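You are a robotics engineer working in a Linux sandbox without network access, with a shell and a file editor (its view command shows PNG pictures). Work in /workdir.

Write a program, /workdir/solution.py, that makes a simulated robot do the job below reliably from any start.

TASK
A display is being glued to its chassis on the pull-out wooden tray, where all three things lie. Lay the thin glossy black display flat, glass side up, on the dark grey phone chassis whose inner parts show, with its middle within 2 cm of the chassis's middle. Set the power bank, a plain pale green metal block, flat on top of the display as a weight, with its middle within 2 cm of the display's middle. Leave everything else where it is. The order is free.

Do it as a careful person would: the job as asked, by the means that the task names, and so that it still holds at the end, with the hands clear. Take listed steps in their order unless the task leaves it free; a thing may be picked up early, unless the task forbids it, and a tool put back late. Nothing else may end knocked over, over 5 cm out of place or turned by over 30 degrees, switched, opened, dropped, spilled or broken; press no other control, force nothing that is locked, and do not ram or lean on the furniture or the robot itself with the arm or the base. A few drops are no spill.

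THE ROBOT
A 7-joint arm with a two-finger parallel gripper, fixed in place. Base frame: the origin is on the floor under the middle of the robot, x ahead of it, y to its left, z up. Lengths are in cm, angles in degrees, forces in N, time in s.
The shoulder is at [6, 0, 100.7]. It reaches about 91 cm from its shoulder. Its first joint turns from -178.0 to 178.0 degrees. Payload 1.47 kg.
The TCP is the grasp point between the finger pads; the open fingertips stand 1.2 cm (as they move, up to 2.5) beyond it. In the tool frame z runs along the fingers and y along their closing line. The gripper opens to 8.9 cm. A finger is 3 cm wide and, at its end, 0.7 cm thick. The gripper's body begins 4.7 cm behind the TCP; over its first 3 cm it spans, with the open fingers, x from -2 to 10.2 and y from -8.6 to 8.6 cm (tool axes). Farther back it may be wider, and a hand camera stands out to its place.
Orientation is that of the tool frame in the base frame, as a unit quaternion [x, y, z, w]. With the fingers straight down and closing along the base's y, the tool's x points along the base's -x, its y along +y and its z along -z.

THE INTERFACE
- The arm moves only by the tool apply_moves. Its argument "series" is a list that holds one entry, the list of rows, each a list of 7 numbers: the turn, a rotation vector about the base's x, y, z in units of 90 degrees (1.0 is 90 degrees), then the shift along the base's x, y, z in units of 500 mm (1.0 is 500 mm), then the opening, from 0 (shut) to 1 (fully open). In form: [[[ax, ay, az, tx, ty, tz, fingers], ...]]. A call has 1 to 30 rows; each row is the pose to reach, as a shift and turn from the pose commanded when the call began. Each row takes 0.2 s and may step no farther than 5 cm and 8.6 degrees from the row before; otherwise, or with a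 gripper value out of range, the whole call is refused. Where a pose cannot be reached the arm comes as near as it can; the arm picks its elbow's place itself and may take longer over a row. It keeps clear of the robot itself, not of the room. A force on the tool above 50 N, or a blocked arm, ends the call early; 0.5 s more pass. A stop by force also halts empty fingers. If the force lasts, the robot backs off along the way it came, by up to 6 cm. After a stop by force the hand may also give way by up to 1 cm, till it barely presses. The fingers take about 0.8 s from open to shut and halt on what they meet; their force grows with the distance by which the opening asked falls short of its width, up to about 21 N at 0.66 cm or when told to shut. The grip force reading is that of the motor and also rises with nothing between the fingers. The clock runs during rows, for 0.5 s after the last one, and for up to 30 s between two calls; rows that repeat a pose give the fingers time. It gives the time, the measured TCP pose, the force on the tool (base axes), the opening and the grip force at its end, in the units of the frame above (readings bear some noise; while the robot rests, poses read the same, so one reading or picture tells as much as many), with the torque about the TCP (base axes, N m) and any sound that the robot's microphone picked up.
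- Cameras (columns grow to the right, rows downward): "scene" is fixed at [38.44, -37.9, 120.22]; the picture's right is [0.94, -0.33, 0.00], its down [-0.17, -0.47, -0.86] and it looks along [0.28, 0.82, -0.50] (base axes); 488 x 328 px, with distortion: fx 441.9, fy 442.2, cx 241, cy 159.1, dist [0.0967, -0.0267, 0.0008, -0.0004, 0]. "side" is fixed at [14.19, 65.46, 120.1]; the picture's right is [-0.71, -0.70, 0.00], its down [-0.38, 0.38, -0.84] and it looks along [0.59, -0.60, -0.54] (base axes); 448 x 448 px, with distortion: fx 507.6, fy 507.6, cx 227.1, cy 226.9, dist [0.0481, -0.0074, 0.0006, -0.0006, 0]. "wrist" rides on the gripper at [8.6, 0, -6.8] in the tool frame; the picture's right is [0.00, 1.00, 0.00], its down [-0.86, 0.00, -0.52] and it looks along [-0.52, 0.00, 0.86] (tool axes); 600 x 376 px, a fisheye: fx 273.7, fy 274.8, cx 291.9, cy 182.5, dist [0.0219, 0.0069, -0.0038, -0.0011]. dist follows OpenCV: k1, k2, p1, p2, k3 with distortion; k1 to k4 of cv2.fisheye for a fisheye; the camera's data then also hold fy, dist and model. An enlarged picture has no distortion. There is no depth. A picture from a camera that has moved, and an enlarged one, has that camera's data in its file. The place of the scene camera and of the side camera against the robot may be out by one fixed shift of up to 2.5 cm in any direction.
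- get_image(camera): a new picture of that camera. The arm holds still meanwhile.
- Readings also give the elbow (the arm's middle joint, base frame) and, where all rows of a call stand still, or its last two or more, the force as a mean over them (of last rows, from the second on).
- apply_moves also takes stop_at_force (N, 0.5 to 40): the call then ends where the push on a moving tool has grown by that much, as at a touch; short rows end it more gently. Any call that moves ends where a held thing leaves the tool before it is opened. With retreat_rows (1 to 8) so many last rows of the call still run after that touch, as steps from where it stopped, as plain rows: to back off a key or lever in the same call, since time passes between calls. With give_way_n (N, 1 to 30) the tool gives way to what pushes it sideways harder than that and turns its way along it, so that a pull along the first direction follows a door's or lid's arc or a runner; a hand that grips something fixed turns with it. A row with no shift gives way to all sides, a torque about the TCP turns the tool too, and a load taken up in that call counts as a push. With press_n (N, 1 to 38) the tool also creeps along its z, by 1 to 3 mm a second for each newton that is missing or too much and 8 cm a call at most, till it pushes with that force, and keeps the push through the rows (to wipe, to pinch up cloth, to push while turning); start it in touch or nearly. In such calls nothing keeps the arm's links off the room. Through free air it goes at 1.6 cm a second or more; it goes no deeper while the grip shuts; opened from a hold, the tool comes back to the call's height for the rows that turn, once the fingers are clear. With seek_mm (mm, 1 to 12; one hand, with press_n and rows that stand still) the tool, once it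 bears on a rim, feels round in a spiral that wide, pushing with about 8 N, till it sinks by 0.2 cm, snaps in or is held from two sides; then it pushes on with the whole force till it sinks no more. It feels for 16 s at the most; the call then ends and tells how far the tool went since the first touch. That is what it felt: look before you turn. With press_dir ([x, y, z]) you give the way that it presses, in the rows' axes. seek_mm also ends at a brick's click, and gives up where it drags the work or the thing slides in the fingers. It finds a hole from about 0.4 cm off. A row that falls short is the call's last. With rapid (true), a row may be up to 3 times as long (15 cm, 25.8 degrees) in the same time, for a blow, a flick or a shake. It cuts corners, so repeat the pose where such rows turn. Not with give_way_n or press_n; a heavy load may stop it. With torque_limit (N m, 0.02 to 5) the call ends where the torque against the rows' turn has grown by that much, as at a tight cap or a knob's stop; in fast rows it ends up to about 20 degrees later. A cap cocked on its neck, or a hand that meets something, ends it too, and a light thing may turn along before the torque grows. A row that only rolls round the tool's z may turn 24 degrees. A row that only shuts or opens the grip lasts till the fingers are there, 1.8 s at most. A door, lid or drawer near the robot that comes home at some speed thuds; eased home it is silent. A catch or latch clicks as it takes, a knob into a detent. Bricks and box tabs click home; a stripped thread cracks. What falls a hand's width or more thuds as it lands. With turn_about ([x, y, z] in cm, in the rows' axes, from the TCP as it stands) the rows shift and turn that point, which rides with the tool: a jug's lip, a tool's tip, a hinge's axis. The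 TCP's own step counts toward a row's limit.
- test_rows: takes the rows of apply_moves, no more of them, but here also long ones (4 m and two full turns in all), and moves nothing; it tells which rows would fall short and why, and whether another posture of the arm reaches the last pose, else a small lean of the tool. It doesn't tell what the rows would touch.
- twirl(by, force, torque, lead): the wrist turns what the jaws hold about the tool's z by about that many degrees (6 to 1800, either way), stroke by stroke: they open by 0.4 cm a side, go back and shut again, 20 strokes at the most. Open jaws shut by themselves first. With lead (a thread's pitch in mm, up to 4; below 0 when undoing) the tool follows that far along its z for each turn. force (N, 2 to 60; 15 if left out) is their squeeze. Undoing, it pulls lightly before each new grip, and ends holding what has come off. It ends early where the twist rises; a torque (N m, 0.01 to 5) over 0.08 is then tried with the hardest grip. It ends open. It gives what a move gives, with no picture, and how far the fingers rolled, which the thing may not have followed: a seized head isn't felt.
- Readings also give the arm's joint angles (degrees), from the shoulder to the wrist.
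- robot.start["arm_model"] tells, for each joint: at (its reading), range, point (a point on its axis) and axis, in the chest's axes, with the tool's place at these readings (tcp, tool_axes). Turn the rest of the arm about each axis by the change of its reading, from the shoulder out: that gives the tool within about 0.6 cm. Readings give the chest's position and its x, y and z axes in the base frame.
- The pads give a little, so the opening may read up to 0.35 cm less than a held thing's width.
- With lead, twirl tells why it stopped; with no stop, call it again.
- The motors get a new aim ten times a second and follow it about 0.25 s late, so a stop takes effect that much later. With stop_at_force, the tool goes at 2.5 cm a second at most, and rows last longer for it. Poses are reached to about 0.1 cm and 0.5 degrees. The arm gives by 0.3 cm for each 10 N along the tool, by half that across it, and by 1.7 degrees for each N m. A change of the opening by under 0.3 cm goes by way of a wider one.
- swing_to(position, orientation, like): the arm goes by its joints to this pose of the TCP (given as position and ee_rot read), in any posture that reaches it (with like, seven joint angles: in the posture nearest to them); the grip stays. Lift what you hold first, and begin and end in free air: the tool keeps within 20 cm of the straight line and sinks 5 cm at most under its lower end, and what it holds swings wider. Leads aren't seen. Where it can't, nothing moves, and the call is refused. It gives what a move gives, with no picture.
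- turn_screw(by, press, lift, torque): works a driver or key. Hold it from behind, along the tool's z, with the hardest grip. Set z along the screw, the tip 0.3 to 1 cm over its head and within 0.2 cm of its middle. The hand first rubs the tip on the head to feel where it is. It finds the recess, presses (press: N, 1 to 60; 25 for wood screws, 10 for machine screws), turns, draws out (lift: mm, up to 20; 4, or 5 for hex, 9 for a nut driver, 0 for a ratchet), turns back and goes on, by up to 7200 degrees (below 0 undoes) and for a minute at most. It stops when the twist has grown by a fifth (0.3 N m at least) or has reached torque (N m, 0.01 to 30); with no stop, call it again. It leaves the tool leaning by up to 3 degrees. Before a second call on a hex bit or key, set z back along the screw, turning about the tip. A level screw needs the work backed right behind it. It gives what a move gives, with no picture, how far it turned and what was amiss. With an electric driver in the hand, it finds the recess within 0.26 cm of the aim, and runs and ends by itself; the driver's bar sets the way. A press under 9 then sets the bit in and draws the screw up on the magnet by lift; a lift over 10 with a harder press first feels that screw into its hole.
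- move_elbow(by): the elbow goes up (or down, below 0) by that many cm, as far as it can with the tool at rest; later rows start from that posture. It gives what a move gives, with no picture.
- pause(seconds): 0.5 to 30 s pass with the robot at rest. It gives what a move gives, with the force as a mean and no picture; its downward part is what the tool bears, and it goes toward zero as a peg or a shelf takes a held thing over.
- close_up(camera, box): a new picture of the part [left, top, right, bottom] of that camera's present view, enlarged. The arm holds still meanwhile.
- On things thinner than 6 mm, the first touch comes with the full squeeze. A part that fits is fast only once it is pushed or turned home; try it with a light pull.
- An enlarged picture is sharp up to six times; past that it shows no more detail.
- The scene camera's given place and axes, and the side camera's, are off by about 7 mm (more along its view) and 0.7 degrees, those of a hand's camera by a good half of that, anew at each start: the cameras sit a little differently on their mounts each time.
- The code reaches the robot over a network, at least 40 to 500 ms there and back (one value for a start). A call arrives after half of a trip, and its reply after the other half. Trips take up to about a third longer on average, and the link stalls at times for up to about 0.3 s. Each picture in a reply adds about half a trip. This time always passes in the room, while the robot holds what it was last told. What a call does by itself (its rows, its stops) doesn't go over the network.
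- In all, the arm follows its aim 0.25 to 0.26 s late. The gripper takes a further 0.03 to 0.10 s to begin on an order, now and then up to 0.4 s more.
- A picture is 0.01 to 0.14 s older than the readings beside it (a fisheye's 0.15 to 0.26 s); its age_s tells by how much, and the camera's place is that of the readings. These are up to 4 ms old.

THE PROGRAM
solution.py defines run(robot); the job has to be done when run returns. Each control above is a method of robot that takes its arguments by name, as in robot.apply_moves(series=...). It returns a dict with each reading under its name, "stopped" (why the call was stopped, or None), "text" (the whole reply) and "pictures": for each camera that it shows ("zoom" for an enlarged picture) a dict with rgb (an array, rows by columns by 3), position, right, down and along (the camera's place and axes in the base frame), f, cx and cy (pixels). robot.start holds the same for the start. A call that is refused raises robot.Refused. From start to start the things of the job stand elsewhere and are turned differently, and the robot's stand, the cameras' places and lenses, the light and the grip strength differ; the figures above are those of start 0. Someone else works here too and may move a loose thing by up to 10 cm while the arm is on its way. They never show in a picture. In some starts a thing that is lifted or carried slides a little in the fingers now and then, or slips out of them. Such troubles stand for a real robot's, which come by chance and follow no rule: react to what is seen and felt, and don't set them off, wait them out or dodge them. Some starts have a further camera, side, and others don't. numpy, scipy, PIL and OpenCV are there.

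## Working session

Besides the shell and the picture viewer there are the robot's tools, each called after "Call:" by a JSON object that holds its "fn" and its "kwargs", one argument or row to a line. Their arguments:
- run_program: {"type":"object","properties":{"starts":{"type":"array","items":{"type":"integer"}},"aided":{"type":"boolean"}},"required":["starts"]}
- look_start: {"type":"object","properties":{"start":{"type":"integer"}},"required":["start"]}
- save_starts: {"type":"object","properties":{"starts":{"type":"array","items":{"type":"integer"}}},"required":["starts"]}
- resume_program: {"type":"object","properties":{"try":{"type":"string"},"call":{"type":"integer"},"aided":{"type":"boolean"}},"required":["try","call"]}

Start 0 reads:
time_s: 0.0
position: [43.78, 17.78, 88.57]
ee_rot: [0.0, 1.0, 0.0, 0.0]
wrist_force: [-0.7, -0.3, 0.4]
moment: [-0.03, 0.01, 0.03]
opening: 8.89
finger_force: 0.0
joint angles: [24.9, -3.5, 0.3, 135.3, 0.0, 48.2, -154.9]
elbow: [9.07, 1.46, 130.4]
chest position: [-0.02, 0.0, 100.69]
chest axes: [[1.0, 0.0004, 0.0], [-0.0004, 1.0, 0.0], [0.0, 0.0, 1.0]]
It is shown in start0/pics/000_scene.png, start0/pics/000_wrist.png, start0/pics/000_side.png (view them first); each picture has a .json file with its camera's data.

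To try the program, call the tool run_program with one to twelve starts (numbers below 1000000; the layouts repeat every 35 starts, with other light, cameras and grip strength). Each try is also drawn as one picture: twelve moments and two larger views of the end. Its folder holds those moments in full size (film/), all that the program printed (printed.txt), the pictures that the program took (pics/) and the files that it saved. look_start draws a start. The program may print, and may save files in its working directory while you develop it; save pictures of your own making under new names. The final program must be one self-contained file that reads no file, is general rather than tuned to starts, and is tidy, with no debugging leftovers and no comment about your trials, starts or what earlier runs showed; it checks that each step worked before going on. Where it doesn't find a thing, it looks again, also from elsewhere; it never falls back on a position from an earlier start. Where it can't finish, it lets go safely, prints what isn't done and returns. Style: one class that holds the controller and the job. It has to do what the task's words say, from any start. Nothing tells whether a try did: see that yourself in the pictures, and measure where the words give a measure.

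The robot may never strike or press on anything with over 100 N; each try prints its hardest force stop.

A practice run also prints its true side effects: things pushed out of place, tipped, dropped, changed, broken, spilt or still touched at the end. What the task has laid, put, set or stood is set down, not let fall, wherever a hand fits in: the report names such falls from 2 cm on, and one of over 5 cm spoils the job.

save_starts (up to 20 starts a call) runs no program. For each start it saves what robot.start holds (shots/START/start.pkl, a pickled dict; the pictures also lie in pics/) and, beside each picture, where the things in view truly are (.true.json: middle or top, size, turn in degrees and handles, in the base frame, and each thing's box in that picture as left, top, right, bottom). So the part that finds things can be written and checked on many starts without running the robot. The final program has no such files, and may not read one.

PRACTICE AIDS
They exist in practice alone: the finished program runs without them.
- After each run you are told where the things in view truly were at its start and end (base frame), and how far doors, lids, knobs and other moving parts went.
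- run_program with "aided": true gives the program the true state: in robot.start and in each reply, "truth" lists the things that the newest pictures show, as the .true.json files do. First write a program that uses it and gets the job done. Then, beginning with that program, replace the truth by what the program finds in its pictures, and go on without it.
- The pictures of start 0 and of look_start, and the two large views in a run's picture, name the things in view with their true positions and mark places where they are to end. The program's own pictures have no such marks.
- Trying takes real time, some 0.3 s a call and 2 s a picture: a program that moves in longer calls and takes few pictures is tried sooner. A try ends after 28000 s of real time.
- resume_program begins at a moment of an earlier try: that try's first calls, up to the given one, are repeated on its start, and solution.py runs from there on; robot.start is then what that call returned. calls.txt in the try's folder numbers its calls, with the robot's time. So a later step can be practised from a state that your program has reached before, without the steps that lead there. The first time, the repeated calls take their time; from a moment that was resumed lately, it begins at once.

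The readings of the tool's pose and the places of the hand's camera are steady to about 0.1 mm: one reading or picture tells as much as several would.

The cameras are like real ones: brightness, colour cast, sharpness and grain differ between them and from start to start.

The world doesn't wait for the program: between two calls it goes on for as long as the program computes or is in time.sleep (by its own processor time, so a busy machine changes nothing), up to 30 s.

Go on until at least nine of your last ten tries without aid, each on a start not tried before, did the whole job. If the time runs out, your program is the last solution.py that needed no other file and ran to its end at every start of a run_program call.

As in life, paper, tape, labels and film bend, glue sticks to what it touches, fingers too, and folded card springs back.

```bash
cd /workdir; ls -laR . | head -50; cat start0/pics/*.json; nproc; python3 -c "import cv2, scipy, numpy; print(cv2.__version__, scipy.__version__, numpy.__version__)"
```

```text
.:
total 16
drwxr-xr-x  4 agent agent 4096 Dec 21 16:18 .
drwxr-xr-x 22 root  root  4096 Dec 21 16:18 ..
drwxr-xr-x  2 agent agent 4096 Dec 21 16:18 pics
drwxr-xr-x  3 agent agent 4096 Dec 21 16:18 start0

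./pics:
total 8
drwxr-xr-x 2 agent agent 4096 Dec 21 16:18 .
drwxr-xr-x 4 agent agent 4096 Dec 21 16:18 ..

./start0:
total 12
drwxr-xr-x 3 agent agent 4096 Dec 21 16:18 .
drwxr-xr-x 4 agent agent 4096 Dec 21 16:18 ..
drwxr-xr-x 2 agent agent 4096 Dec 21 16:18 pics

./start0/pics:
total 936
drwxr-xr-x 2 agent agent   4096 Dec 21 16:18 .
drwxr-xr-x 3 agent agent   4096 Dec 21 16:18 ..
-rw-r--r-- 1 agent agent    274 Jan  1  1970 000_scene.json
-rw-r--r-- 1 agent agent 258918 Jan  1  1970 000_scene.png
-rw-r--r-- 1 agent agent    274 Jan  1  1970 000_side.json
-rw-r--r-- 1 agent agent 307792 Jan  1  1970 000_side.png
-rw-r--r-- 1 agent agent    270 Jan  1  1970 000_wrist.json
-rw-r--r-- 1 agent agent 364239 Jan  1  1970 000_wrist.png
{"position": [38.44, -37.9, 120.22], "right": [0.9442, -0.3293, 0.0], "down": [-0.1655, -0.4744, -0.8646], "along": [0.2848, 0.8164, -0.5024], "f": 441.9, "cx": 241.0, "cy": 159.1, "fy": 442.2, "dist": [0.0967, -0.0267, 0.0008, -0.0004, 0], "model": "radial", "age_s": 0.03}{"position": [14.19, 65.46, 120.1], "right": [-0.7137, -0.7005, 0.0], "down": [-0.3778, 0.3849, -0.8421], "along": [0.5899, -0.601, -0.5393], "f": 507.6, "cx": 227.1, "cy": 226.9, "fy": 507.6, "dist": [0.0481, -0.0074, 0.0006, -0.0006, 0], "model": "radial", "age_s": 0.027}{"position": [35.1, 17.75, 95.36], "right": [-0.0006, 1.0, -0.0005], "down": [0.8562, 0.0008, 0.5168], "along": [0.5168, -0.0001, -0.8562], "f": 273.7, "cx": 291.9, "cy": 182.5, "fy": 274.8, "dist": [0.0219, 0.0069, -0.0038, -0.0011], "model": "fisheye", "age_s": 0.239}2
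4.12.0 1.16.1 2.3.5
```

View /workdir/start0/pics/000_scene.png

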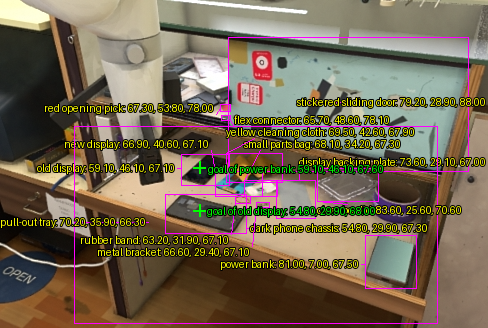

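View /workdir/start0/pics/000_wrist.png

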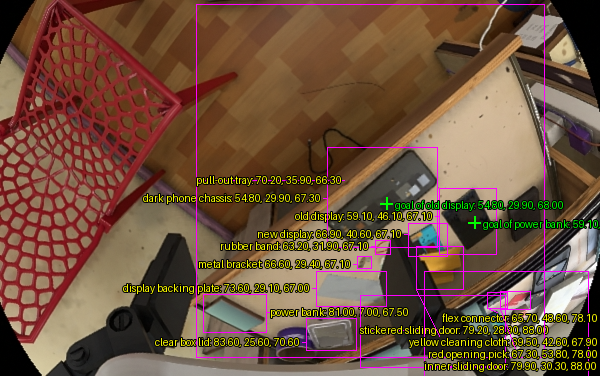

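View /workdir/start0/pics/000_side.png

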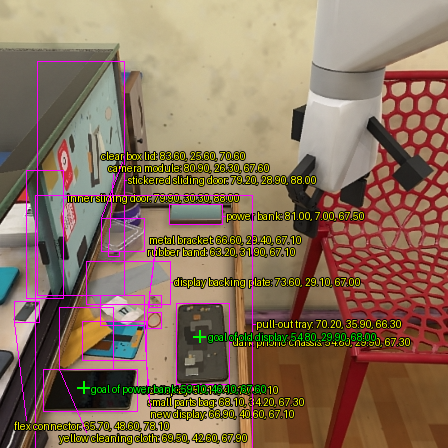

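Call:
{"fn": "save_starts", "kwargs": {
  "starts": [0,1,2,3,4,5,6,7,8,9,10,11,12,13,14,15,16,17,18,19]
}}

```text
shots/0: start.pkl, pics/000_scene.true.json, pics/000_wrist.true.json, pics/000_side.true.json
shots/1: start.pkl, pics/000_scene.true.json, pics/000_wrist.true.json, pics/000_side.true.json
shots/2: start.pkl, pics/000_scene.true.json, pics/000_wrist.true.json, pics/000_side.true.json
shots/3: start.pkl, pics/000_scene.true.json, pics/000_wrist.true.json, pics/000_side.true.json
shots/4: start.pkl, pics/000_scene.true.json, pics/000_wrist.true.json, pics/000_side.true.json
shots/5: start.pkl, pics/000_scene.true.json, pics/000_wrist.true.json, pics/000_side.true.json
shots/6: start.pkl, pics/000_scene.true.json, pics/000_wrist.true.json, pics/000_side.true.json
shots/7: start.pkl, pics/000_scene.true.json, pics/000_wrist.true.json, pics/000_side.true.json
shots/8: start.pkl, pics/000_scene.true.json, pics/000_wrist.true.json, pics/000_side.true.json
shots/9: start.pkl, pics/000_scene.true.json, pics/000_wrist.true.json, pics/000_side.true.json
shots/10: start.pkl, pics/000_scene.true.json, pics/000_wrist.true.json, pics/000_side.true.json
shots/11: start.pkl, pics/000_scene.true.json, pics/000_wrist.true.json, pics/000_side.true.json
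shots/12: start.pkl, pics/000_scene.true.json, pics/000_wrist.true.json, pics/000_side.true.json
shots/13: start.pkl, pics/000_scene.true.json, pics/000_wrist.true.json, pics/000_side.true.json
shots/14: start.pkl, pics/000_scene.true.json, pics/000_wrist.true.json, pics/000_side.true.json
shots/15: start.pkl, pics/000_scene.true.json, pics/000_wrist.true.json, pics/000_side.true.json
shots/16: start.pkl, pics/000_scene.true.json, pics/000_wrist.true.json, pics/000_side.true.json
shots/17: start.pkl, pics/000_scene.true.json, pics/000_wrist.true.json, pics/000_side.true.json
shots/18: start.pkl, pics/000_scene.true.json, pics/000_wrist.true.json, pics/000_side.true.json
shots/19: start.pkl, pics/000_scene.true.json, pics/000_wrist.true.json, pics/000_side.true.json
```

```bash
cd /workdir; ls -R shots/0; cat shots/0/pics/000_scene.true.json; echo; python3 -c "
import pickle
d=pickle.load(open('shots/0/start.pkl','rb'))
for k,v in d.items():
    if k=='pictures':
        for c,p in v.items(): print(c,{a:(b if a!='rgb' else b.shape) for a,b in p.items()})
    else: print(k,v)
"
```

```text
shots/0:
pics
start.pkl

shots/0/pics:
000_scene.json
000_scene.png
000_scene.true.json
000_side.json
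000_side.png
000_side.true.json
000_wrist.json
000_wrist.png
000_wrist.true.json
{"time_s": 0.0, "things": [{"name": "old display", "centre": [59.1, 46.1, 67.1], "size": [6.2, 12.0, 0.3], "yaw": -45.0, "tilt": 0, "foot_top_z": [67.0, 67.3], "box": [181, 154, 229, 185]}, {"name": "dark phone chassis", "centre": [54.8, 29.9, 67.3], "size": [6.8, 14.8, 0.7], "yaw": 48.0, "tilt": 0, "foot_top_z": [67.0, 67.7], "box": [165, 194, 246, 233]}, {"name": "power bank", "centre": [81.0, 7.0, 67.5], "size": [6.2, 10.4, 1.1], "yaw": -45.0, "tilt": 0, "foot_top_z": [67.0, 68.1], "box": [365, 235, 416, 288]}, {"name": "rubber band", "centre": [63.2, 31.9, 67.1], "corners": [[64.3, 31.3, 67.1], [62.7, 33.2, 67.1], [61.9, 32.5, 67.1], [63.9, 30.7, 67.1]], "top_z": 67.1, "box": [235, 196, 250, 203]}, {"name": "metal bracket", "centre": [66.6, 29.4, 67.1], "size": [1.6, 2.6, 0.1], "yaw": -100.0, "tilt": 0, "foot_top_z": [67.0, 67.1], "box": [256, 202, 269, 207]}, {"name": "small parts bag", "centre": [68.1, 34.2, 67.3], "corners": [[70.9, 36.3, 67.6], [64.8, 35.6, 67.4], [65.2, 32.0, 67.4], [71.3, 32.8, 67.6]], "top_z": 67.6, "box": [244, 180, 277, 196]}, {"name": "stickered sliding door", "centre": [79.2, 28.9, 88.0], "handles": [[64.2, 42.8, 85.3]], "moves": "slides", "axis": [-0.71, 0.71, 0.0], "now": 0.0, "shut_open": [27.0, 0.0], "box": [228, 37, 468, 171]}, {"name": "inner sliding door", "centre": [79.9, 30.3, 88.0], "handles": [[64.6, 44.6, 85.3]], "moves": "slides", "axis": [-0.71, 0.71, 0.0], "now": 0.0, "shut_open": [36.0, 0.0]}, {"name": "display backing plate", "centre": [73.6, 29.1, 67.0], "size": [6.2, 12.8, 0.1], "yaw": -15.0, "tilt": 0, "foot_top_z": [67.0, 67.1], "box": [276, 180, 315, 218]}, {"name": "new display", "centre": [66.9, 40.6, 67.1], "size": [6.8, 14.8, 0.2], "yaw":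 -52.0, "tilt": 0, "foot_top_z": [67.0, 67.2], "box": [215, 171, 262, 196]}, {"name": "pull-out tray", "centre": [70.2, 35.9, 66.3], "handles": [[55.6, 21.0, 67.6]], "moves": "slides", "axis": [-0.71, -0.71, 0.0], "now": 20.0, "shut_open": [0.0, 20.0], "box": [74, 126, 437, 323]}, {"name": "flex connector", "centre": [65.7, 48.6, 78.1], "size": [1.6, 3.4, 0.1], "yaw": 35.0, "tilt": 0, "foot_top_z": [78.0, 78.1], "box": [221, 115, 230, 120]}, {"name": "yellow cleaning cloth", "centre": [69.5, 42.6, 67.9], "corners": [[73.6, 47.5, 67.3], [64.1, 46.4, 67.4], [65.3, 37.8, 67.5], [75.0, 38.8, 67.6]], "top_z": 69.0, "box": [226, 153, 282, 182]}, {"name": "camera module", "centre": [80.9, 26.3, 67.6], "size": [0.9, 0.9, 0.4], "yaw": -45.0, "tilt": 0, "foot_top_z": [67.4, 67.8]}, {"name": "clear box lid", "centre": [83.6, 25.6, 70.6], "size": [7.8, 10.8, 0.3], "yaw": -76.0, "tilt": 0, "foot_top_z": [70.4, 70.7], "box": [317, 168, 378, 201]}, {"name": "red opening pick", "centre": [67.3, 53.8, 78.0], "size": [3.1, 5.4, 0.1], "yaw": -8.0, "tilt": 0, "foot_top_z": [78.0, 78.1], "box": [220, 104, 230, 111]}]}
stopped None
text time_s: 0.0
position: [43.78, 17.78, 88.57]
ee_rot: [0.0, 1.0, 0.0, 0.0]
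wrist_force: [-0.7, -0.3, 0.4]
moment: [-0.03, 0.01, 0.03]
opening: 8.89
finger_force: 0.0
joint angles: [24.9, -3.5, 0.3, 135.3, 0.0, 48.2, -154.9]
elbow: [9.07, 1.46, 130.4]
chest position: [-0.02, 0.0, 100.69]
chest axes: [[1.0, 0.0004, 0.0], [-0.0004, 1.0, 0.0], [0.0, 0.0, 1.0]]
time_s 0.0
position [43.78, 17.78, 88.57]
ee_rot [0.0, 1.0, 0.0, 0.0]
wrist_force [-0.7, -0.3, 0.4]
moment [-0.03, 0.01, 0.03]
opening 8.89
finger_force 0.0
joint angles [24.9, -3.5, 0.3, 135.3, 0.0, 48.2, -154.9]
elbow [9.07, 1.46, 130.4]
chest position [-0.02, 0.0, 100.69]
chest axes [[1.0, 0.0004, 0.0], [-0.0004, 1.0, 0.0], [0.0, 0.0, 1.0]]
scene {'position': array([ 38.44, -37.9 , 120.22]), 'right': array([ 0.9442, -0.3293,  0.    ]), 'down': array([-0.1655, -0.4744, -0.8646]), 'along': array([ 0.2848,  0.8164, -0.5024]), 'f': 441.9, 'cx': 241.0, 'cy': 159.1, 'fy': 442.2, 'dist': array([ 0.0967, -0.0267,  0.0008, -0.0004,  0.    ]), 'model': 'radial', 'age_s': 0.03, 'rgb': (328, 488, 3)}
wrist {'position': array([35.1 , 17.75, 95.36]), 'right': array([-6.e-04,  1.e+00, -5.e-04]), 'down': array([8.562e-01, 8.000e-04, 5.168e-01]), 'along': array([ 5.168e-01, -1.000e-04, -8.562e-01]), 'f': 273.7, 'cx': 291.9, 'cy': 182.5, 'fy': 274.8, 'dist': array([ 0.0219,  0.0069, -0.0038, -0.0011]), 'model': 'fisheye', 'age_s': 0.239, 'rgb': (376, 600, 3)}
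side {'position': array([ 14.19,  65.46, 120.1 ]), 'right': array([-0.7137, -0.7005,  0.    ]), 'down': array([-0.3778,  0.3849, -0.8421]), 'along': array([ 0.5899, -0.601 , -0.5393]), 'f': 507.6, 'cx': 227.1, 'cy': 226.9, 'fy': 507.6, 'dist': array([ 0.0481, -0.0074,  0.0006, -0.0006,  0.    ]), 'model': 'radial', 'age_s': 0.027, 'rgb': (448, 448, 3)}
arm_model {'at': [24.86, -3.52, 0.32, 135.3, 0.02, 48.22, -154.86], 'range': [[-175.0, 175.0], [-116.0, 118.0], [-175.0, 175.0], [-3.0, 181.0], [-175.0, 175.0], [-95.0, 178.0], [-175.0, 175.0]], 'point': [[6.0, 0.0, 0.0], [6.0, 0.0, 0.0], [4.37, -0.76, 29.24], [9.11, 1.47, 29.57], [36.9, 14.53, 12.53], [36.9, 14.53, 12.53], [43.78, 17.76, 2.83]], 'axis': [[0.0, 0.0, 1.0], [-0.4203, 0.9074, 0.0], [-0.0557, -0.0258, 0.9981], [-0.4254, 0.905, -0.0003], [0.675, 0.317, -0.6663], [-0.4252, 0.9051, 0.0], [0.0001, 0.0, -1.0]], 'slides': [False, False, False, False, False, False, False], 'tcp': [43.78, 17.76, -12.15], 'tool_axes': [[-1.0, -0.0004, -0.0001], [-0.0004, 1.0, 0.0], [0.0001, 0.0, -1.0]]}
```

```bash
cd /workdir; mkdir -p dev; cat > dev/summ.py <<'E'
import pickle, json, sys, glob, numpy as np
for s in sorted(int(p.split('/')[1]) for p in glob.glob('shots/*/start.pkl')):
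    d=pickle.load(open(f'shots/{s}/start.pkl','rb'))
    th={}
    seen={}
    for c in d['pictures']:
        for t in json.load(open(f'shots/{s}/pics/000_{c}.true.json'))['things']:
            th[t['name']]=t
            if 'box' in t: seen.setdefault(t['name'],[]).append(c[:2])
    print(s,'tcp',d['position'],d['ee_rot'],'ch',d['chest position'], {c:(np.round(p['position']).tolist(),p['rgb'].shape[:2],round(p['f'])) for c,p in d['pictures'].items()})
    for n in ['old display','dark phone chassis','power bank','new display','display backing plate','pull-out tray']:
        t=th.get(n)
        if t: print('    ',n,t['centre'],t.get('size'),t.get('yaw'),t.get('foot_top_z'),t.get('axis',''),t.get('handles',''),seen.get(n))
E
python3 dev/summ.py
python3 - <<'E'
from PIL import Image
for c in ['scene','wrist','side']:
    ims=[Image.open(f'/workdir/shots/{s}/pics/000_{c}.png') for s in range(12)]
    W=max(i.width for i in ims);H=max(i.height for i in ims)
    M=Image.new('RGB',(W*3,H*4))
    for k,i in enumerate(ims): M.paste(i,((k%3)*W,(k//3)*H))
    M.save(f'/workdir/dev/m_{c}.png')
E
```

```text
0 tcp [43.78, 17.78, 88.57] [0.0, 1.0, 0.0, 0.0] ch [-0.02, 0.0, 100.69] {'scene': ([38.0, -38.0, 120.0], (328, 488), 442), 'wrist': ([35.0, 18.0, 95.0], (376, 600), 274), 'side': ([14.0, 65.0, 120.0], (448, 448), 508)}
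     old display [59.1, 46.1, 67.1] [6.2, 12.0, 0.3] -45.0 [67.0, 67.3]   ['sc', 'wr', 'si']
     dark phone chassis [54.8, 29.9, 67.3] [6.8, 14.8, 0.7] 48.0 [67.0, 67.7]   ['sc', 'wr', 'si']
     power bank [81.0, 7.0, 67.5] [6.2, 10.4, 1.1] -45.0 [67.0, 68.1]   ['sc', 'wr', 'si']
     new display [66.9, 40.6, 67.1] [6.8, 14.8, 0.2] -52.0 [67.0, 67.2]   ['sc', 'wr', 'si']
     display backing plate [73.6, 29.1, 67.0] [6.2, 12.8, 0.1] -15.0 [67.0, 67.1]   ['sc', 'wr', 'si']
     pull-out tray [70.2, 35.9, 66.3] None None None [-0.71, -0.71, 0.0] [[55.6, 21.0, 67.6]] ['sc', 'wr', 'si']
1 tcp [23.94, 32.64, 93.62] [0.0, 1.0, 0.0, 0.0] ch [-0.0, -0.01, 100.67] {'scene': ([16.0, 69.0, 128.0], (328, 488), 393), 'wrist': ([15.0, 33.0, 100.0], (376, 600), 274), 'side': ([98.0, 13.0, 128.0], (448, 448), 501)}
     old display [42.6, 43.7, 67.1] [6.2, 12.0, 0.3] -45.0 [67.0, 67.3]   ['sc', 'wr', 'si']
     dark phone chassis [46.7, 31.1, 67.3] [6.8, 14.8, 0.7] 45.0 [67.0, 67.7]   ['sc', 'wr', 'si']
     power bank [63.7, 14.4, 67.5] [6.2, 10.4, 1.1] -45.0 [67.0, 68.1]   ['sc', 'wr', 'si']
     new display [56.2, 44.1, 67.1] [6.8, 14.8, 0.2] -52.0 [67.0, 67.2]   ['sc', 'wr']
2 tcp [42.65, 23.8, 89.93] [0.0, 1.0, 0.0, 0.0] ch [0.02, 0.0, 100.7] {'scene': ([7.0, 62.0, 128.0], (328, 488), 401), 'wrist': ([34.0, 24.0, 97.0], (376, 600), 274), 'side': ([59.0, -28.0, 128.0], (448, 448), 543)}
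     old display [49.1, 48.9, 67.1] [6.2, 12.0, 0.3] -45.0 [67.0, 67.3]   ['sc', 'wr', 'si']
     dark phone chassis [53.7, 31.1, 67.3] [6.8, 14.8, 0.7] 45.0 [67.0, 67.7]   ['sc', 'wr', 'si']
     power bank [71.5, 18.3, 67.5] [6.2, 10.4, 1.1] -45.0 [67.0, 68.1]   ['sc', 'wr', 'si']
     new display [63.3, 44.1, 67.1] [6.8, 14.8, 0.2] -52.0 [67.0, 67.2]   ['sc', 'wr', 'si']
     display backing plate [70.1, 32.6, 67.0] [6.2, 12.8, 0.1] -15.0 [67.0, 67.1]   ['sc', 'wr', 'si']
     pull-out tray [66.6, 39.4, 66.3] None None None [-0.71, -0.71, 0.0] [[52.1, 24.5, 67.6]] ['sc', 'wr', 'si']
3 tcp [52.07, 11.76, 92.13] [0.0, 1.0, 0.0, 0.0] ch [0.01, 0.0, 100.7] {'scene': ([95.0, 13.0, 140.0], (328, 488), 333), 'wrist': ([43.0, 12.0, 99.0], (376, 600), 274), 'side': ([-5.0, 70.0, 167.0], (448, 448), 599)}
     old display [44.8, 48.0, 67.1] [6.2, 12.0, 0.3] -45.0 [67.0, 67.3]   ['sc', 'wr', 'si']
     dark phone chassis [53.7, 31.1, 67.3] [6.8, 14.8, 0.7] 45.0 [67.0, 67.7]   ['sc', 'wr', 'si']
     power bank [72.1, 17.1, 67.5] [6.2, 10.4, 1.1] -45.0 [67.0, 68.1]   ['sc', 'wr', 'si']
     new display [63.3, 44.1, 67.1] [6.8, 14.8, 0.2] -52.0 [67.0, 67.2]   ['sc', 'wr', 'si']
     display backing plate [70.1, 32.6, 67.0] [6.2, 12.8, 0.1] -15.0 [67.0, 67.1]   ['sc', 'wr', 'si']
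     pull-out tray [66.7, 39.4, 66.3] None None None [-0.71, -0.71, 0.0] [[52.1, 24.5, 67.6]] ['sc', 'wr', 'si']
4 tcp [52.24, 11.13, 89.91] [0.0, 1.0, 0.0, 0.0] ch [-0.01, -0.02, 100.7] {'scene': ([17.0, 55.0, 142.0], (328, 488), 360), 'wrist': ([44.0, 11.0, 97.0], (376, 600), 274), 'side': ([90.0, -20.0, 134.0], (448, 448), 496)}
     old display [51.5, 52.8, 67.1] [6.2, 12.0, 0.3] -45.0 [67.0, 67.3]   ['sc', 'wr', 'si']
     dark phone chassis [60.8, 31.1, 67.3] [6.8, 14.8, 0.7] 45.0 [67.0, 67.7]   ['sc', 'wr', 'si']
     power bank [82.0, 14.1, 67.5] [6.2, 10.4, 1.1] -45.0 [67.0, 68.1]   ['sc', 'wr', 'si']
     new display [70.4, 44.1, 67.1] [6.8, 14.8, 0.2] -52.0 [67.0, 67.2]   ['sc', 'wr', 'si']
     display backing plate [77.2, 32.6, 67.0] [6.2, 12.8, 0.1] -15.0 [67.0, 67.1]   ['sc', 'wr', 'si']
     pull-out tray [73.7, 39.4, 66.3] None None None [-0.71, -0.71, 0.0] [[59.1, 24.5, 67.6]] ['sc', 'wr', 'si']
5 tcp [36.83, 13.27, 90.94] [0.0, 1.0, 0.0, 0.0] ch [-0.01, -0.0, 100.72] {'scene': ([6.0, 70.0, 120.0], (328, 488), 412), 'wrist': ([28.0, 13.0, 98.0], (376, 600), 274), 'side': ([51.0, -38.0, 120.0], (448, 448), 517)}
     old display [47.2, 47.0, 67.1] [6.2, 12.0, 0.3] -45.0 [67.0, 67.3]   ['sc', 'wr', 'si']
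     dark phone chassis [53.7, 31.1, 67.3] [6.8, 14.8, 0.7] 45.0 [67.0, 67.7]   ['sc', 'wr', 'si']
     power bank [72.8, 17.6, 67.5] [6.2, 10.4, 1.1] -45.0 [67.0, 68.1]   ['sc', 'wr', 'si']
6 tcp [31.13, 33.84, 89.19] [0.0, 1.0, 0.0, 0.0] ch [0.01, 0.0, 100.7] {'scene': ([50.0, -42.0, 124.0], (328, 488), 442), 'wrist': ([22.0, 34.0, 96.0], (376, 600), 274), 'side': ([5.0, 76.0, 124.0], (448, 448), 497)}
     old display [43.1, 53.5, 67.1] [6.2, 12.0, 0.3] -45.0 [67.0, 67.3]   ['sc', 'wr', 'si']
     dark phone chassis [53.7, 31.1, 67.3] [6.8, 14.8, 0.7] 45.0 [67.0, 67.7]   ['sc', 'wr', 'si']
     power bank [78.6, 11.6, 67.5] [6.2, 10.4, 1.1] -45.0 [67.0, 68.1]   ['sc', 'wr', 'si']
     new display [63.3, 44.1, 67.1] [6.8, 14.8, 0.2] -52.0 [67.0, 67.2]   ['sc', 'wr', 'si']
     pull-out tray [66.7, 39.4, 66.3] None None None [-0.71, -0.71, 0.0] [[52.1, 24.5, 67.6]] ['sc', 'wr', 'si']
7 tcp [38.14, 21.96, 89.07] [0.0, 1.0, 0.0, 0.001] ch [-0.0, 0.0, 100.68] {'scene': ([50.0, -31.0, 131.0], (328, 488), 442), 'wrist': ([29.0, 22.0, 96.0], (376, 600), 274), 'side': ([10.0, 61.0, 133.0], (448, 448), 533)}
     old display [44.9, 44.6, 67.1] [6.2, 12.0, 0.3] -45.0 [67.0, 67.3]   ['sc', 'wr', 'si']
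     dark phone chassis [50.6, 32.2, 67.3] [6.8, 14.8, 0.7] -134.0 [67.0, 67.7]   ['sc', 'wr', 'si']
     power bank [70.4, 17.0, 67.5] [6.2, 10.4, 1.1] -45.0 [67.0, 68.1]   ['sc', 'wr', 'si']
     new display [63.3, 44.1, 67.1] [6.8, 14.8, 0.2] -52.0 [67.0, 67.2]   ['sc', 'wr', 'si']
     display backing plate [70.1, 32.6, 67.0] [6.2, 12.8, 0.1] -15.0 [67.0, 67.1]   ['sc', 'wr', 'si']
     pull-out tray [66.6, 39.4, 66.3] None None None [-0.71, -0.71, 0.0] [[52.1, 24.5, 67.6]] ['sc', 'wr', 'si']
8 tcp [35.79, 29.07, 87.45] [0.0, 1.0, 0.0, 0.0] ch [0.0, -0.0, 100.69] {'scene': ([25.0, 64.0, 138.0], (328, 488), 386), 'wrist': ([27.0, 29.0, 94.0], (376, 600), 274), 'side': ([64.0, -27.0, 138.0], (448, 448), 518)}
     old display [48.7, 43.8, 67.1] [6.2, 12.0, 0.3] -45.0 [67.0, 67.3]   ['sc', 'wr', 'si']
     dark phone chassis [53.7, 31.1, 67.3] [6.8, 14.8, 0.7] 45.0 [67.0, 67.7]   ['sc', 'wr', 'si']
     power bank [77.4, 13.0, 67.5] [6.2, 10.4, 1.1] -45.0 [67.0, 68.1]   ['sc', 'wr', 'si']
     new display [63.3, 44.1, 67.1] [6.8, 14.8, 0.2] -52.0 [67.0, 67.2]   ['sc', 'wr', 'si']
     display backing plate [70.1, 32.6, 67.0] [6.2, 12.8, 0.1] -15.0 [67.0, 67.1]   ['sc', 'wr', 'si']
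     pull-out tray [66.7, 39.4, 66.3] None None None [-0.71, -0.71, 0.0] [[52.1, 24.5, 67.6]] ['sc', 'wr', 'si']
9 tcp [39.98, 23.0, 87.96] [0.0, 1.0, 0.0, 0.0] ch [0.01, -0.0, 100.71] {'scene': ([44.0, -34.0, 125.0], (328, 488), 442), 'wrist': ([31.0, 23.0, 95.0], (376, 600), 274), 'side': ([6.0, 59.0, 125.0], (448, 448), 542)}
     old display [53.2, 48.7, 67.1] [6.2, 12.0, 0.3] -45.0 [67.0, 67.3]   ['sc', 'wr', 'si']
     dark phone chassis [53.7, 31.1, 67.3] [6.8, 14.8, 0.7] 45.0 [67.0, 67.7]   ['sc', 'wr', 'si']
     power bank [76.8, 11.9, 67.5] [6.2, 10.4, 1.1] -45.0 [67.0, 68.1]   ['sc', 'wr', 'si']
     new display [63.3, 44.1, 67.1] [6.8, 14.8, 0.2] -52.0 [67.0, 67.2]   ['sc', 'wr', 'si']
     display backing plate [70.1, 32.6, 67.0] [6.2, 12.8, 0.1] -15.0 [67.0, 67.1]   ['sc', 'wr', 'si']
     pull-out tray [66.6, 39.4, 66.3] None None None [-0.71, -0.71, 0.0] [[52.1, 24.5, 67.6]] ['sc', 'wr', 'si']
10 tcp [53.25, -4.23, 91.67] [0.0, 1.0, 0.0, 0.001] ch [-0.01, -0.01, 100.7] {'scene': ([-29.0, 48.0, 149.0], (328, 488), 442), 'wrist': ([45.0, -4.0, 98.0], (376, 600), 274), 'side': ([24.0, 70.0, 129.0], (448, 448), 555)}
     old display [47.5, 42.4, 67.1] [6.2, 12.0, 0.3] -45.0 [67.0, 67.3]   ['sc', 'wr', 'si']
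     dark phone chassis [50.2, 27.6, 67.3] [6.8, 14.8, 0.7] 45.0 [67.0, 67.7]   ['sc', 'wr', 'si']
     power bank [66.4, 14.4, 67.5] [6.2, 10.4, 1.1] -45.0 [67.0, 68.1]   ['sc', 'wr', 'si']
     display backing plate [66.6, 29.1, 67.0] [6.2, 12.8, 0.1] -15.0 [67.0, 67.1]   ['sc', 'wr', 'si']
11 tcp [50.48, -4.66, 96.71] [-0.001, 1.0, 0.0, 0.0] ch [0.01, 0.01, 100.71] {'scene': ([98.0, -1.0, 141.0], (328, 488), 320), 'wrist': ([42.0, -5.0, 104.0], (376, 600), 274), 'side': ([19.0, 86.0, 161.0], (448, 448), 599)}
     old display [46.1, 33.4, 67.1] [6.2, 12.0, 0.3] -45.0 [67.0, 67.3]   ['sc', 'wr', 'si']
     dark phone chassis [53.7, 24.1, 67.3] [6.8, 14.8, 0.7] 45.0 [67.0, 67.7]   ['sc', 'wr', 'si']
     power bank [76.4, 5.3, 67.5] [6.2, 10.4, 1.1] -45.0 [67.0, 68.1]   ['sc', 'wr', 'si']
12 tcp [35.95, 13.12, 92.1] [0.0, 1.0, 0.0, 0.0] ch [0.0, -0.0, 100.69] {'scene': ([12.0, 55.0, 137.0], (328, 488), 396), 'wrist': ([27.0, 13.0, 99.0], (376, 600), 274), 'side': ([85.0, -21.0, 137.0], (448, 448), 537)}
     old display [54.1, 48.4, 67.1] [6.2, 12.0, 0.3] -45.0 [67.0, 67.3]   ['sc', 'wr', 'si']
     dark phone chassis [60.8, 31.1, 67.3] [6.8, 14.8, 0.7] 45.0 [67.0, 67.7]   ['sc', 'wr', 'si']
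     power bank [80.9, 16.0, 67.5] [6.2, 10.4, 1.1] -45.0 [67.0, 68.1]   ['sc', 'wr', 'si']
13 tcp [43.53, 30.48, 96.11] [0.0, 1.0, 0.0, 0.0] ch [-0.01, -0.0, 100.7] {'scene': ([33.0, -38.0, 121.0], (328, 488), 442), 'wrist': ([35.0, 30.0, 103.0], (376, 600), 274), 'side': ([-25.0, 79.0, 139.0], (448, 448), 599)}
     old display [45.6, 44.6, 67.1] [6.2, 12.0, 0.3] -45.0 [67.0, 67.3]   ['sc', 'wr', 'si']
     dark phone chassis [50.2, 27.6, 67.3] [6.8, 14.8, 0.7] 45.0 [67.0, 67.7]   ['sc', 'wr', 'si']
     power bank [70.1, 12.1, 67.5] [6.2, 10.4, 1.1] -45.0 [67.0, 68.1]   ['sc', 'wr', 'si']
     new display [59.8, 40.5, 67.1] [6.8, 14.8, 0.2] -52.0 [67.0, 67.2]   ['sc', 'wr', 'si']
     pull-out tray [63.1, 35.9, 66.3] None None None [-0.71, -0.71, 0.0] [[48.5, 21.0, 67.6]] ['sc', 'wr', 'si']
14 tcp [41.56, 24.43, 90.98] [0.0, 1.0, 0.0, 0.0] ch [-0.01, -0.01, 100.7] {'scene': ([51.0, -21.0, 142.0], (328, 488), 416), 'wrist': ([33.0, 24.0, 98.0], (376, 600), 274), 'side': ([21.0, 60.0, 137.0], (448, 448), 495)}
     old display [52.4, 46.7, 67.1] [6.2, 12.0, 0.3] -45.0 [67.0, 67.3]   ['sc', 'wr', 'si']
     dark phone chassis [50.2, 27.6, 67.3] [6.8, 14.8, 0.7] 45.0 [67.0, 67.7]   ['sc', 'wr', 'si']
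     power bank [74.2, 9.0, 67.5] [6.2, 10.4, 1.1] -45.0 [67.0, 68.1]   ['sc', 'wr', 'si']
     new display [59.8, 40.6, 67.1] [6.8, 14.8, 0.2] -52.0 [67.0, 67.2]   ['sc', 'wr', 'si']
     display backing plate [66.6, 29.1, 67.0] [6.2, 12.8, 0.1] -15.0 [67.0, 67.1]   ['sc', 'wr', 'si']
     pull-out tray [63.1, 35.9, 66.3] None None None [-0.71, -0.71, 0.0] [[48.5, 21.0, 67.6]] ['sc', 'wr', 'si']
15 tcp [17.34, 34.89, 86.88] [0.0, 1.0, 0.0, 0.0] ch [-0.02, 0.0, 100.7] {'scene': ([62.0, -15.0, 146.0], (328, 488), 442), 'wrist': ([9.0, 35.0, 94.0], (376, 600), 274), 'side': ([12.0, 59.0, 143.0], (448, 448), 593)}
     old display [55.6, 50.7, 67.1] [6.2, 12.0, 0.3] -45.0 [67.0, 67.3]   ['sc', 'wr', 'si']
     dark phone chassis [57.3, 34.7, 67.3] [6.8, 14.8, 0.7] 45.0 [67.0, 67.7]   ['sc', 'wr', 'si']
     power bank [78.8, 19.5, 67.5] [6.2, 10.4, 1.1] -45.0 [67.0, 68.1]   ['sc', 'wr', 'si']
16 tcp [15.98, 35.22, 91.35] [0.0, 1.0, 0.0, 0.0] ch [0.0, -0.0, 100.7] {'scene': ([15.0, 81.0, 129.0], (328, 488), 433), 'wrist': ([7.0, 35.0, 98.0], (376, 600), 274), 'side': ([81.0, -18.0, 128.0], (448, 448), 555)}
     old display [49.8, 51.2, 67.1] [6.2, 12.0, 0.3] -45.0 [67.0, 67.3]   ['sc', 'wr', 'si']
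     dark phone chassis [50.2, 34.7, 67.3] [6.8, 14.8, 0.7] 45.0 [67.0, 67.7]   ['sc', 'wr', 'si']
     power bank [66.2, 18.9, 67.5] [6.2, 10.4, 1.1] -45.0 [67.0, 68.1]   ['sc', 'wr', 'si']
17 tcp [15.79, 38.85, 87.78] [0.0, 1.0, 0.0, 0.0] ch [-0.0, 0.0, 100.73] {'scene': ([9.0, 83.0, 120.0], (328, 488), 442), 'wrist': ([7.0, 39.0, 95.0], (376, 600), 274), 'side': ([28.0, -32.0, 132.0], (448, 448), 473)}
     old display [41.7, 41.5, 67.1] [6.2, 12.0, 0.3] -45.0 [67.0, 67.3]   ['sc', 'wr', 'si']
     dark phone chassis [50.2, 27.6, 67.3] [6.8, 14.8, 0.7] 45.0 [67.0, 67.7]   ['sc', 'wr', 'si']
     power bank [67.6, 12.8, 67.5] [6.2, 10.4, 1.1] -45.0 [67.0, 68.1]   ['sc', 'wr', 'si']
18 tcp [52.02, -12.11, 91.29] [-0.001, 1.0, 0.0, 0.0] ch [0.02, -0.0, 100.71] {'scene': ([97.0, -5.0, 138.0], (328, 488), 373), 'wrist': ([43.0, -12.0, 98.0], (376, 600), 274), 'side': ([13.0, 72.0, 127.0], (448, 448), 565)}
     old display [49.9, 46.7, 67.1] [6.2, 12.0, 0.3] -45.0 [67.0, 67.3]   ['sc', 'wr', 'si']
     dark phone chassis [53.7, 31.1, 67.3] [6.8, 14.8, 0.7] 45.0 [67.0, 67.7]   ['sc', 'wr', 'si']
     power bank [73.0, 18.1, 67.5] [6.2, 10.4, 1.1] -45.0 [67.0, 68.1]   ['sc', 'wr', 'si']
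19 tcp [30.89, 35.15, 91.5] [0.0, 1.0, 0.0, 0.0] ch [0.01, -0.03, 100.71] {'scene': ([50.0, -36.0, 120.0], (328, 488), 442), 'wrist': ([22.0, 35.0, 98.0], (376, 600), 274), 'side': ([17.0, 73.0, 120.0], (448, 448), 544)}
     old display [55.3, 48.5, 67.1] [6.2, 12.0, 0.3] -45.0 [67.0, 67.3]   ['sc', 'wr', 'si']
     dark phone chassis [53.7, 31.1, 67.3] [6.8, 14.8, 0.7] 45.0 [67.0, 67.7]   ['sc', 'wr', 'si']
     power bank [76.0, 15.3, 67.5] [6.2, 10.4, 1.1] -45.0 [67.0, 68.1]   ['sc', 'wr', 'si']
     new display [63.3, 44.1, 67.1] [6.8, 14.8, 0.2] -52.0 [67.0, 67.2]   ['sc', 'wr', 'si']
     pull-out tray [66.7, 39.4, 66.3] None None None [-0.71, -0.71, 0.0] [[52.1, 24.5, 67.6]] ['sc', 'wr', 'si']
```

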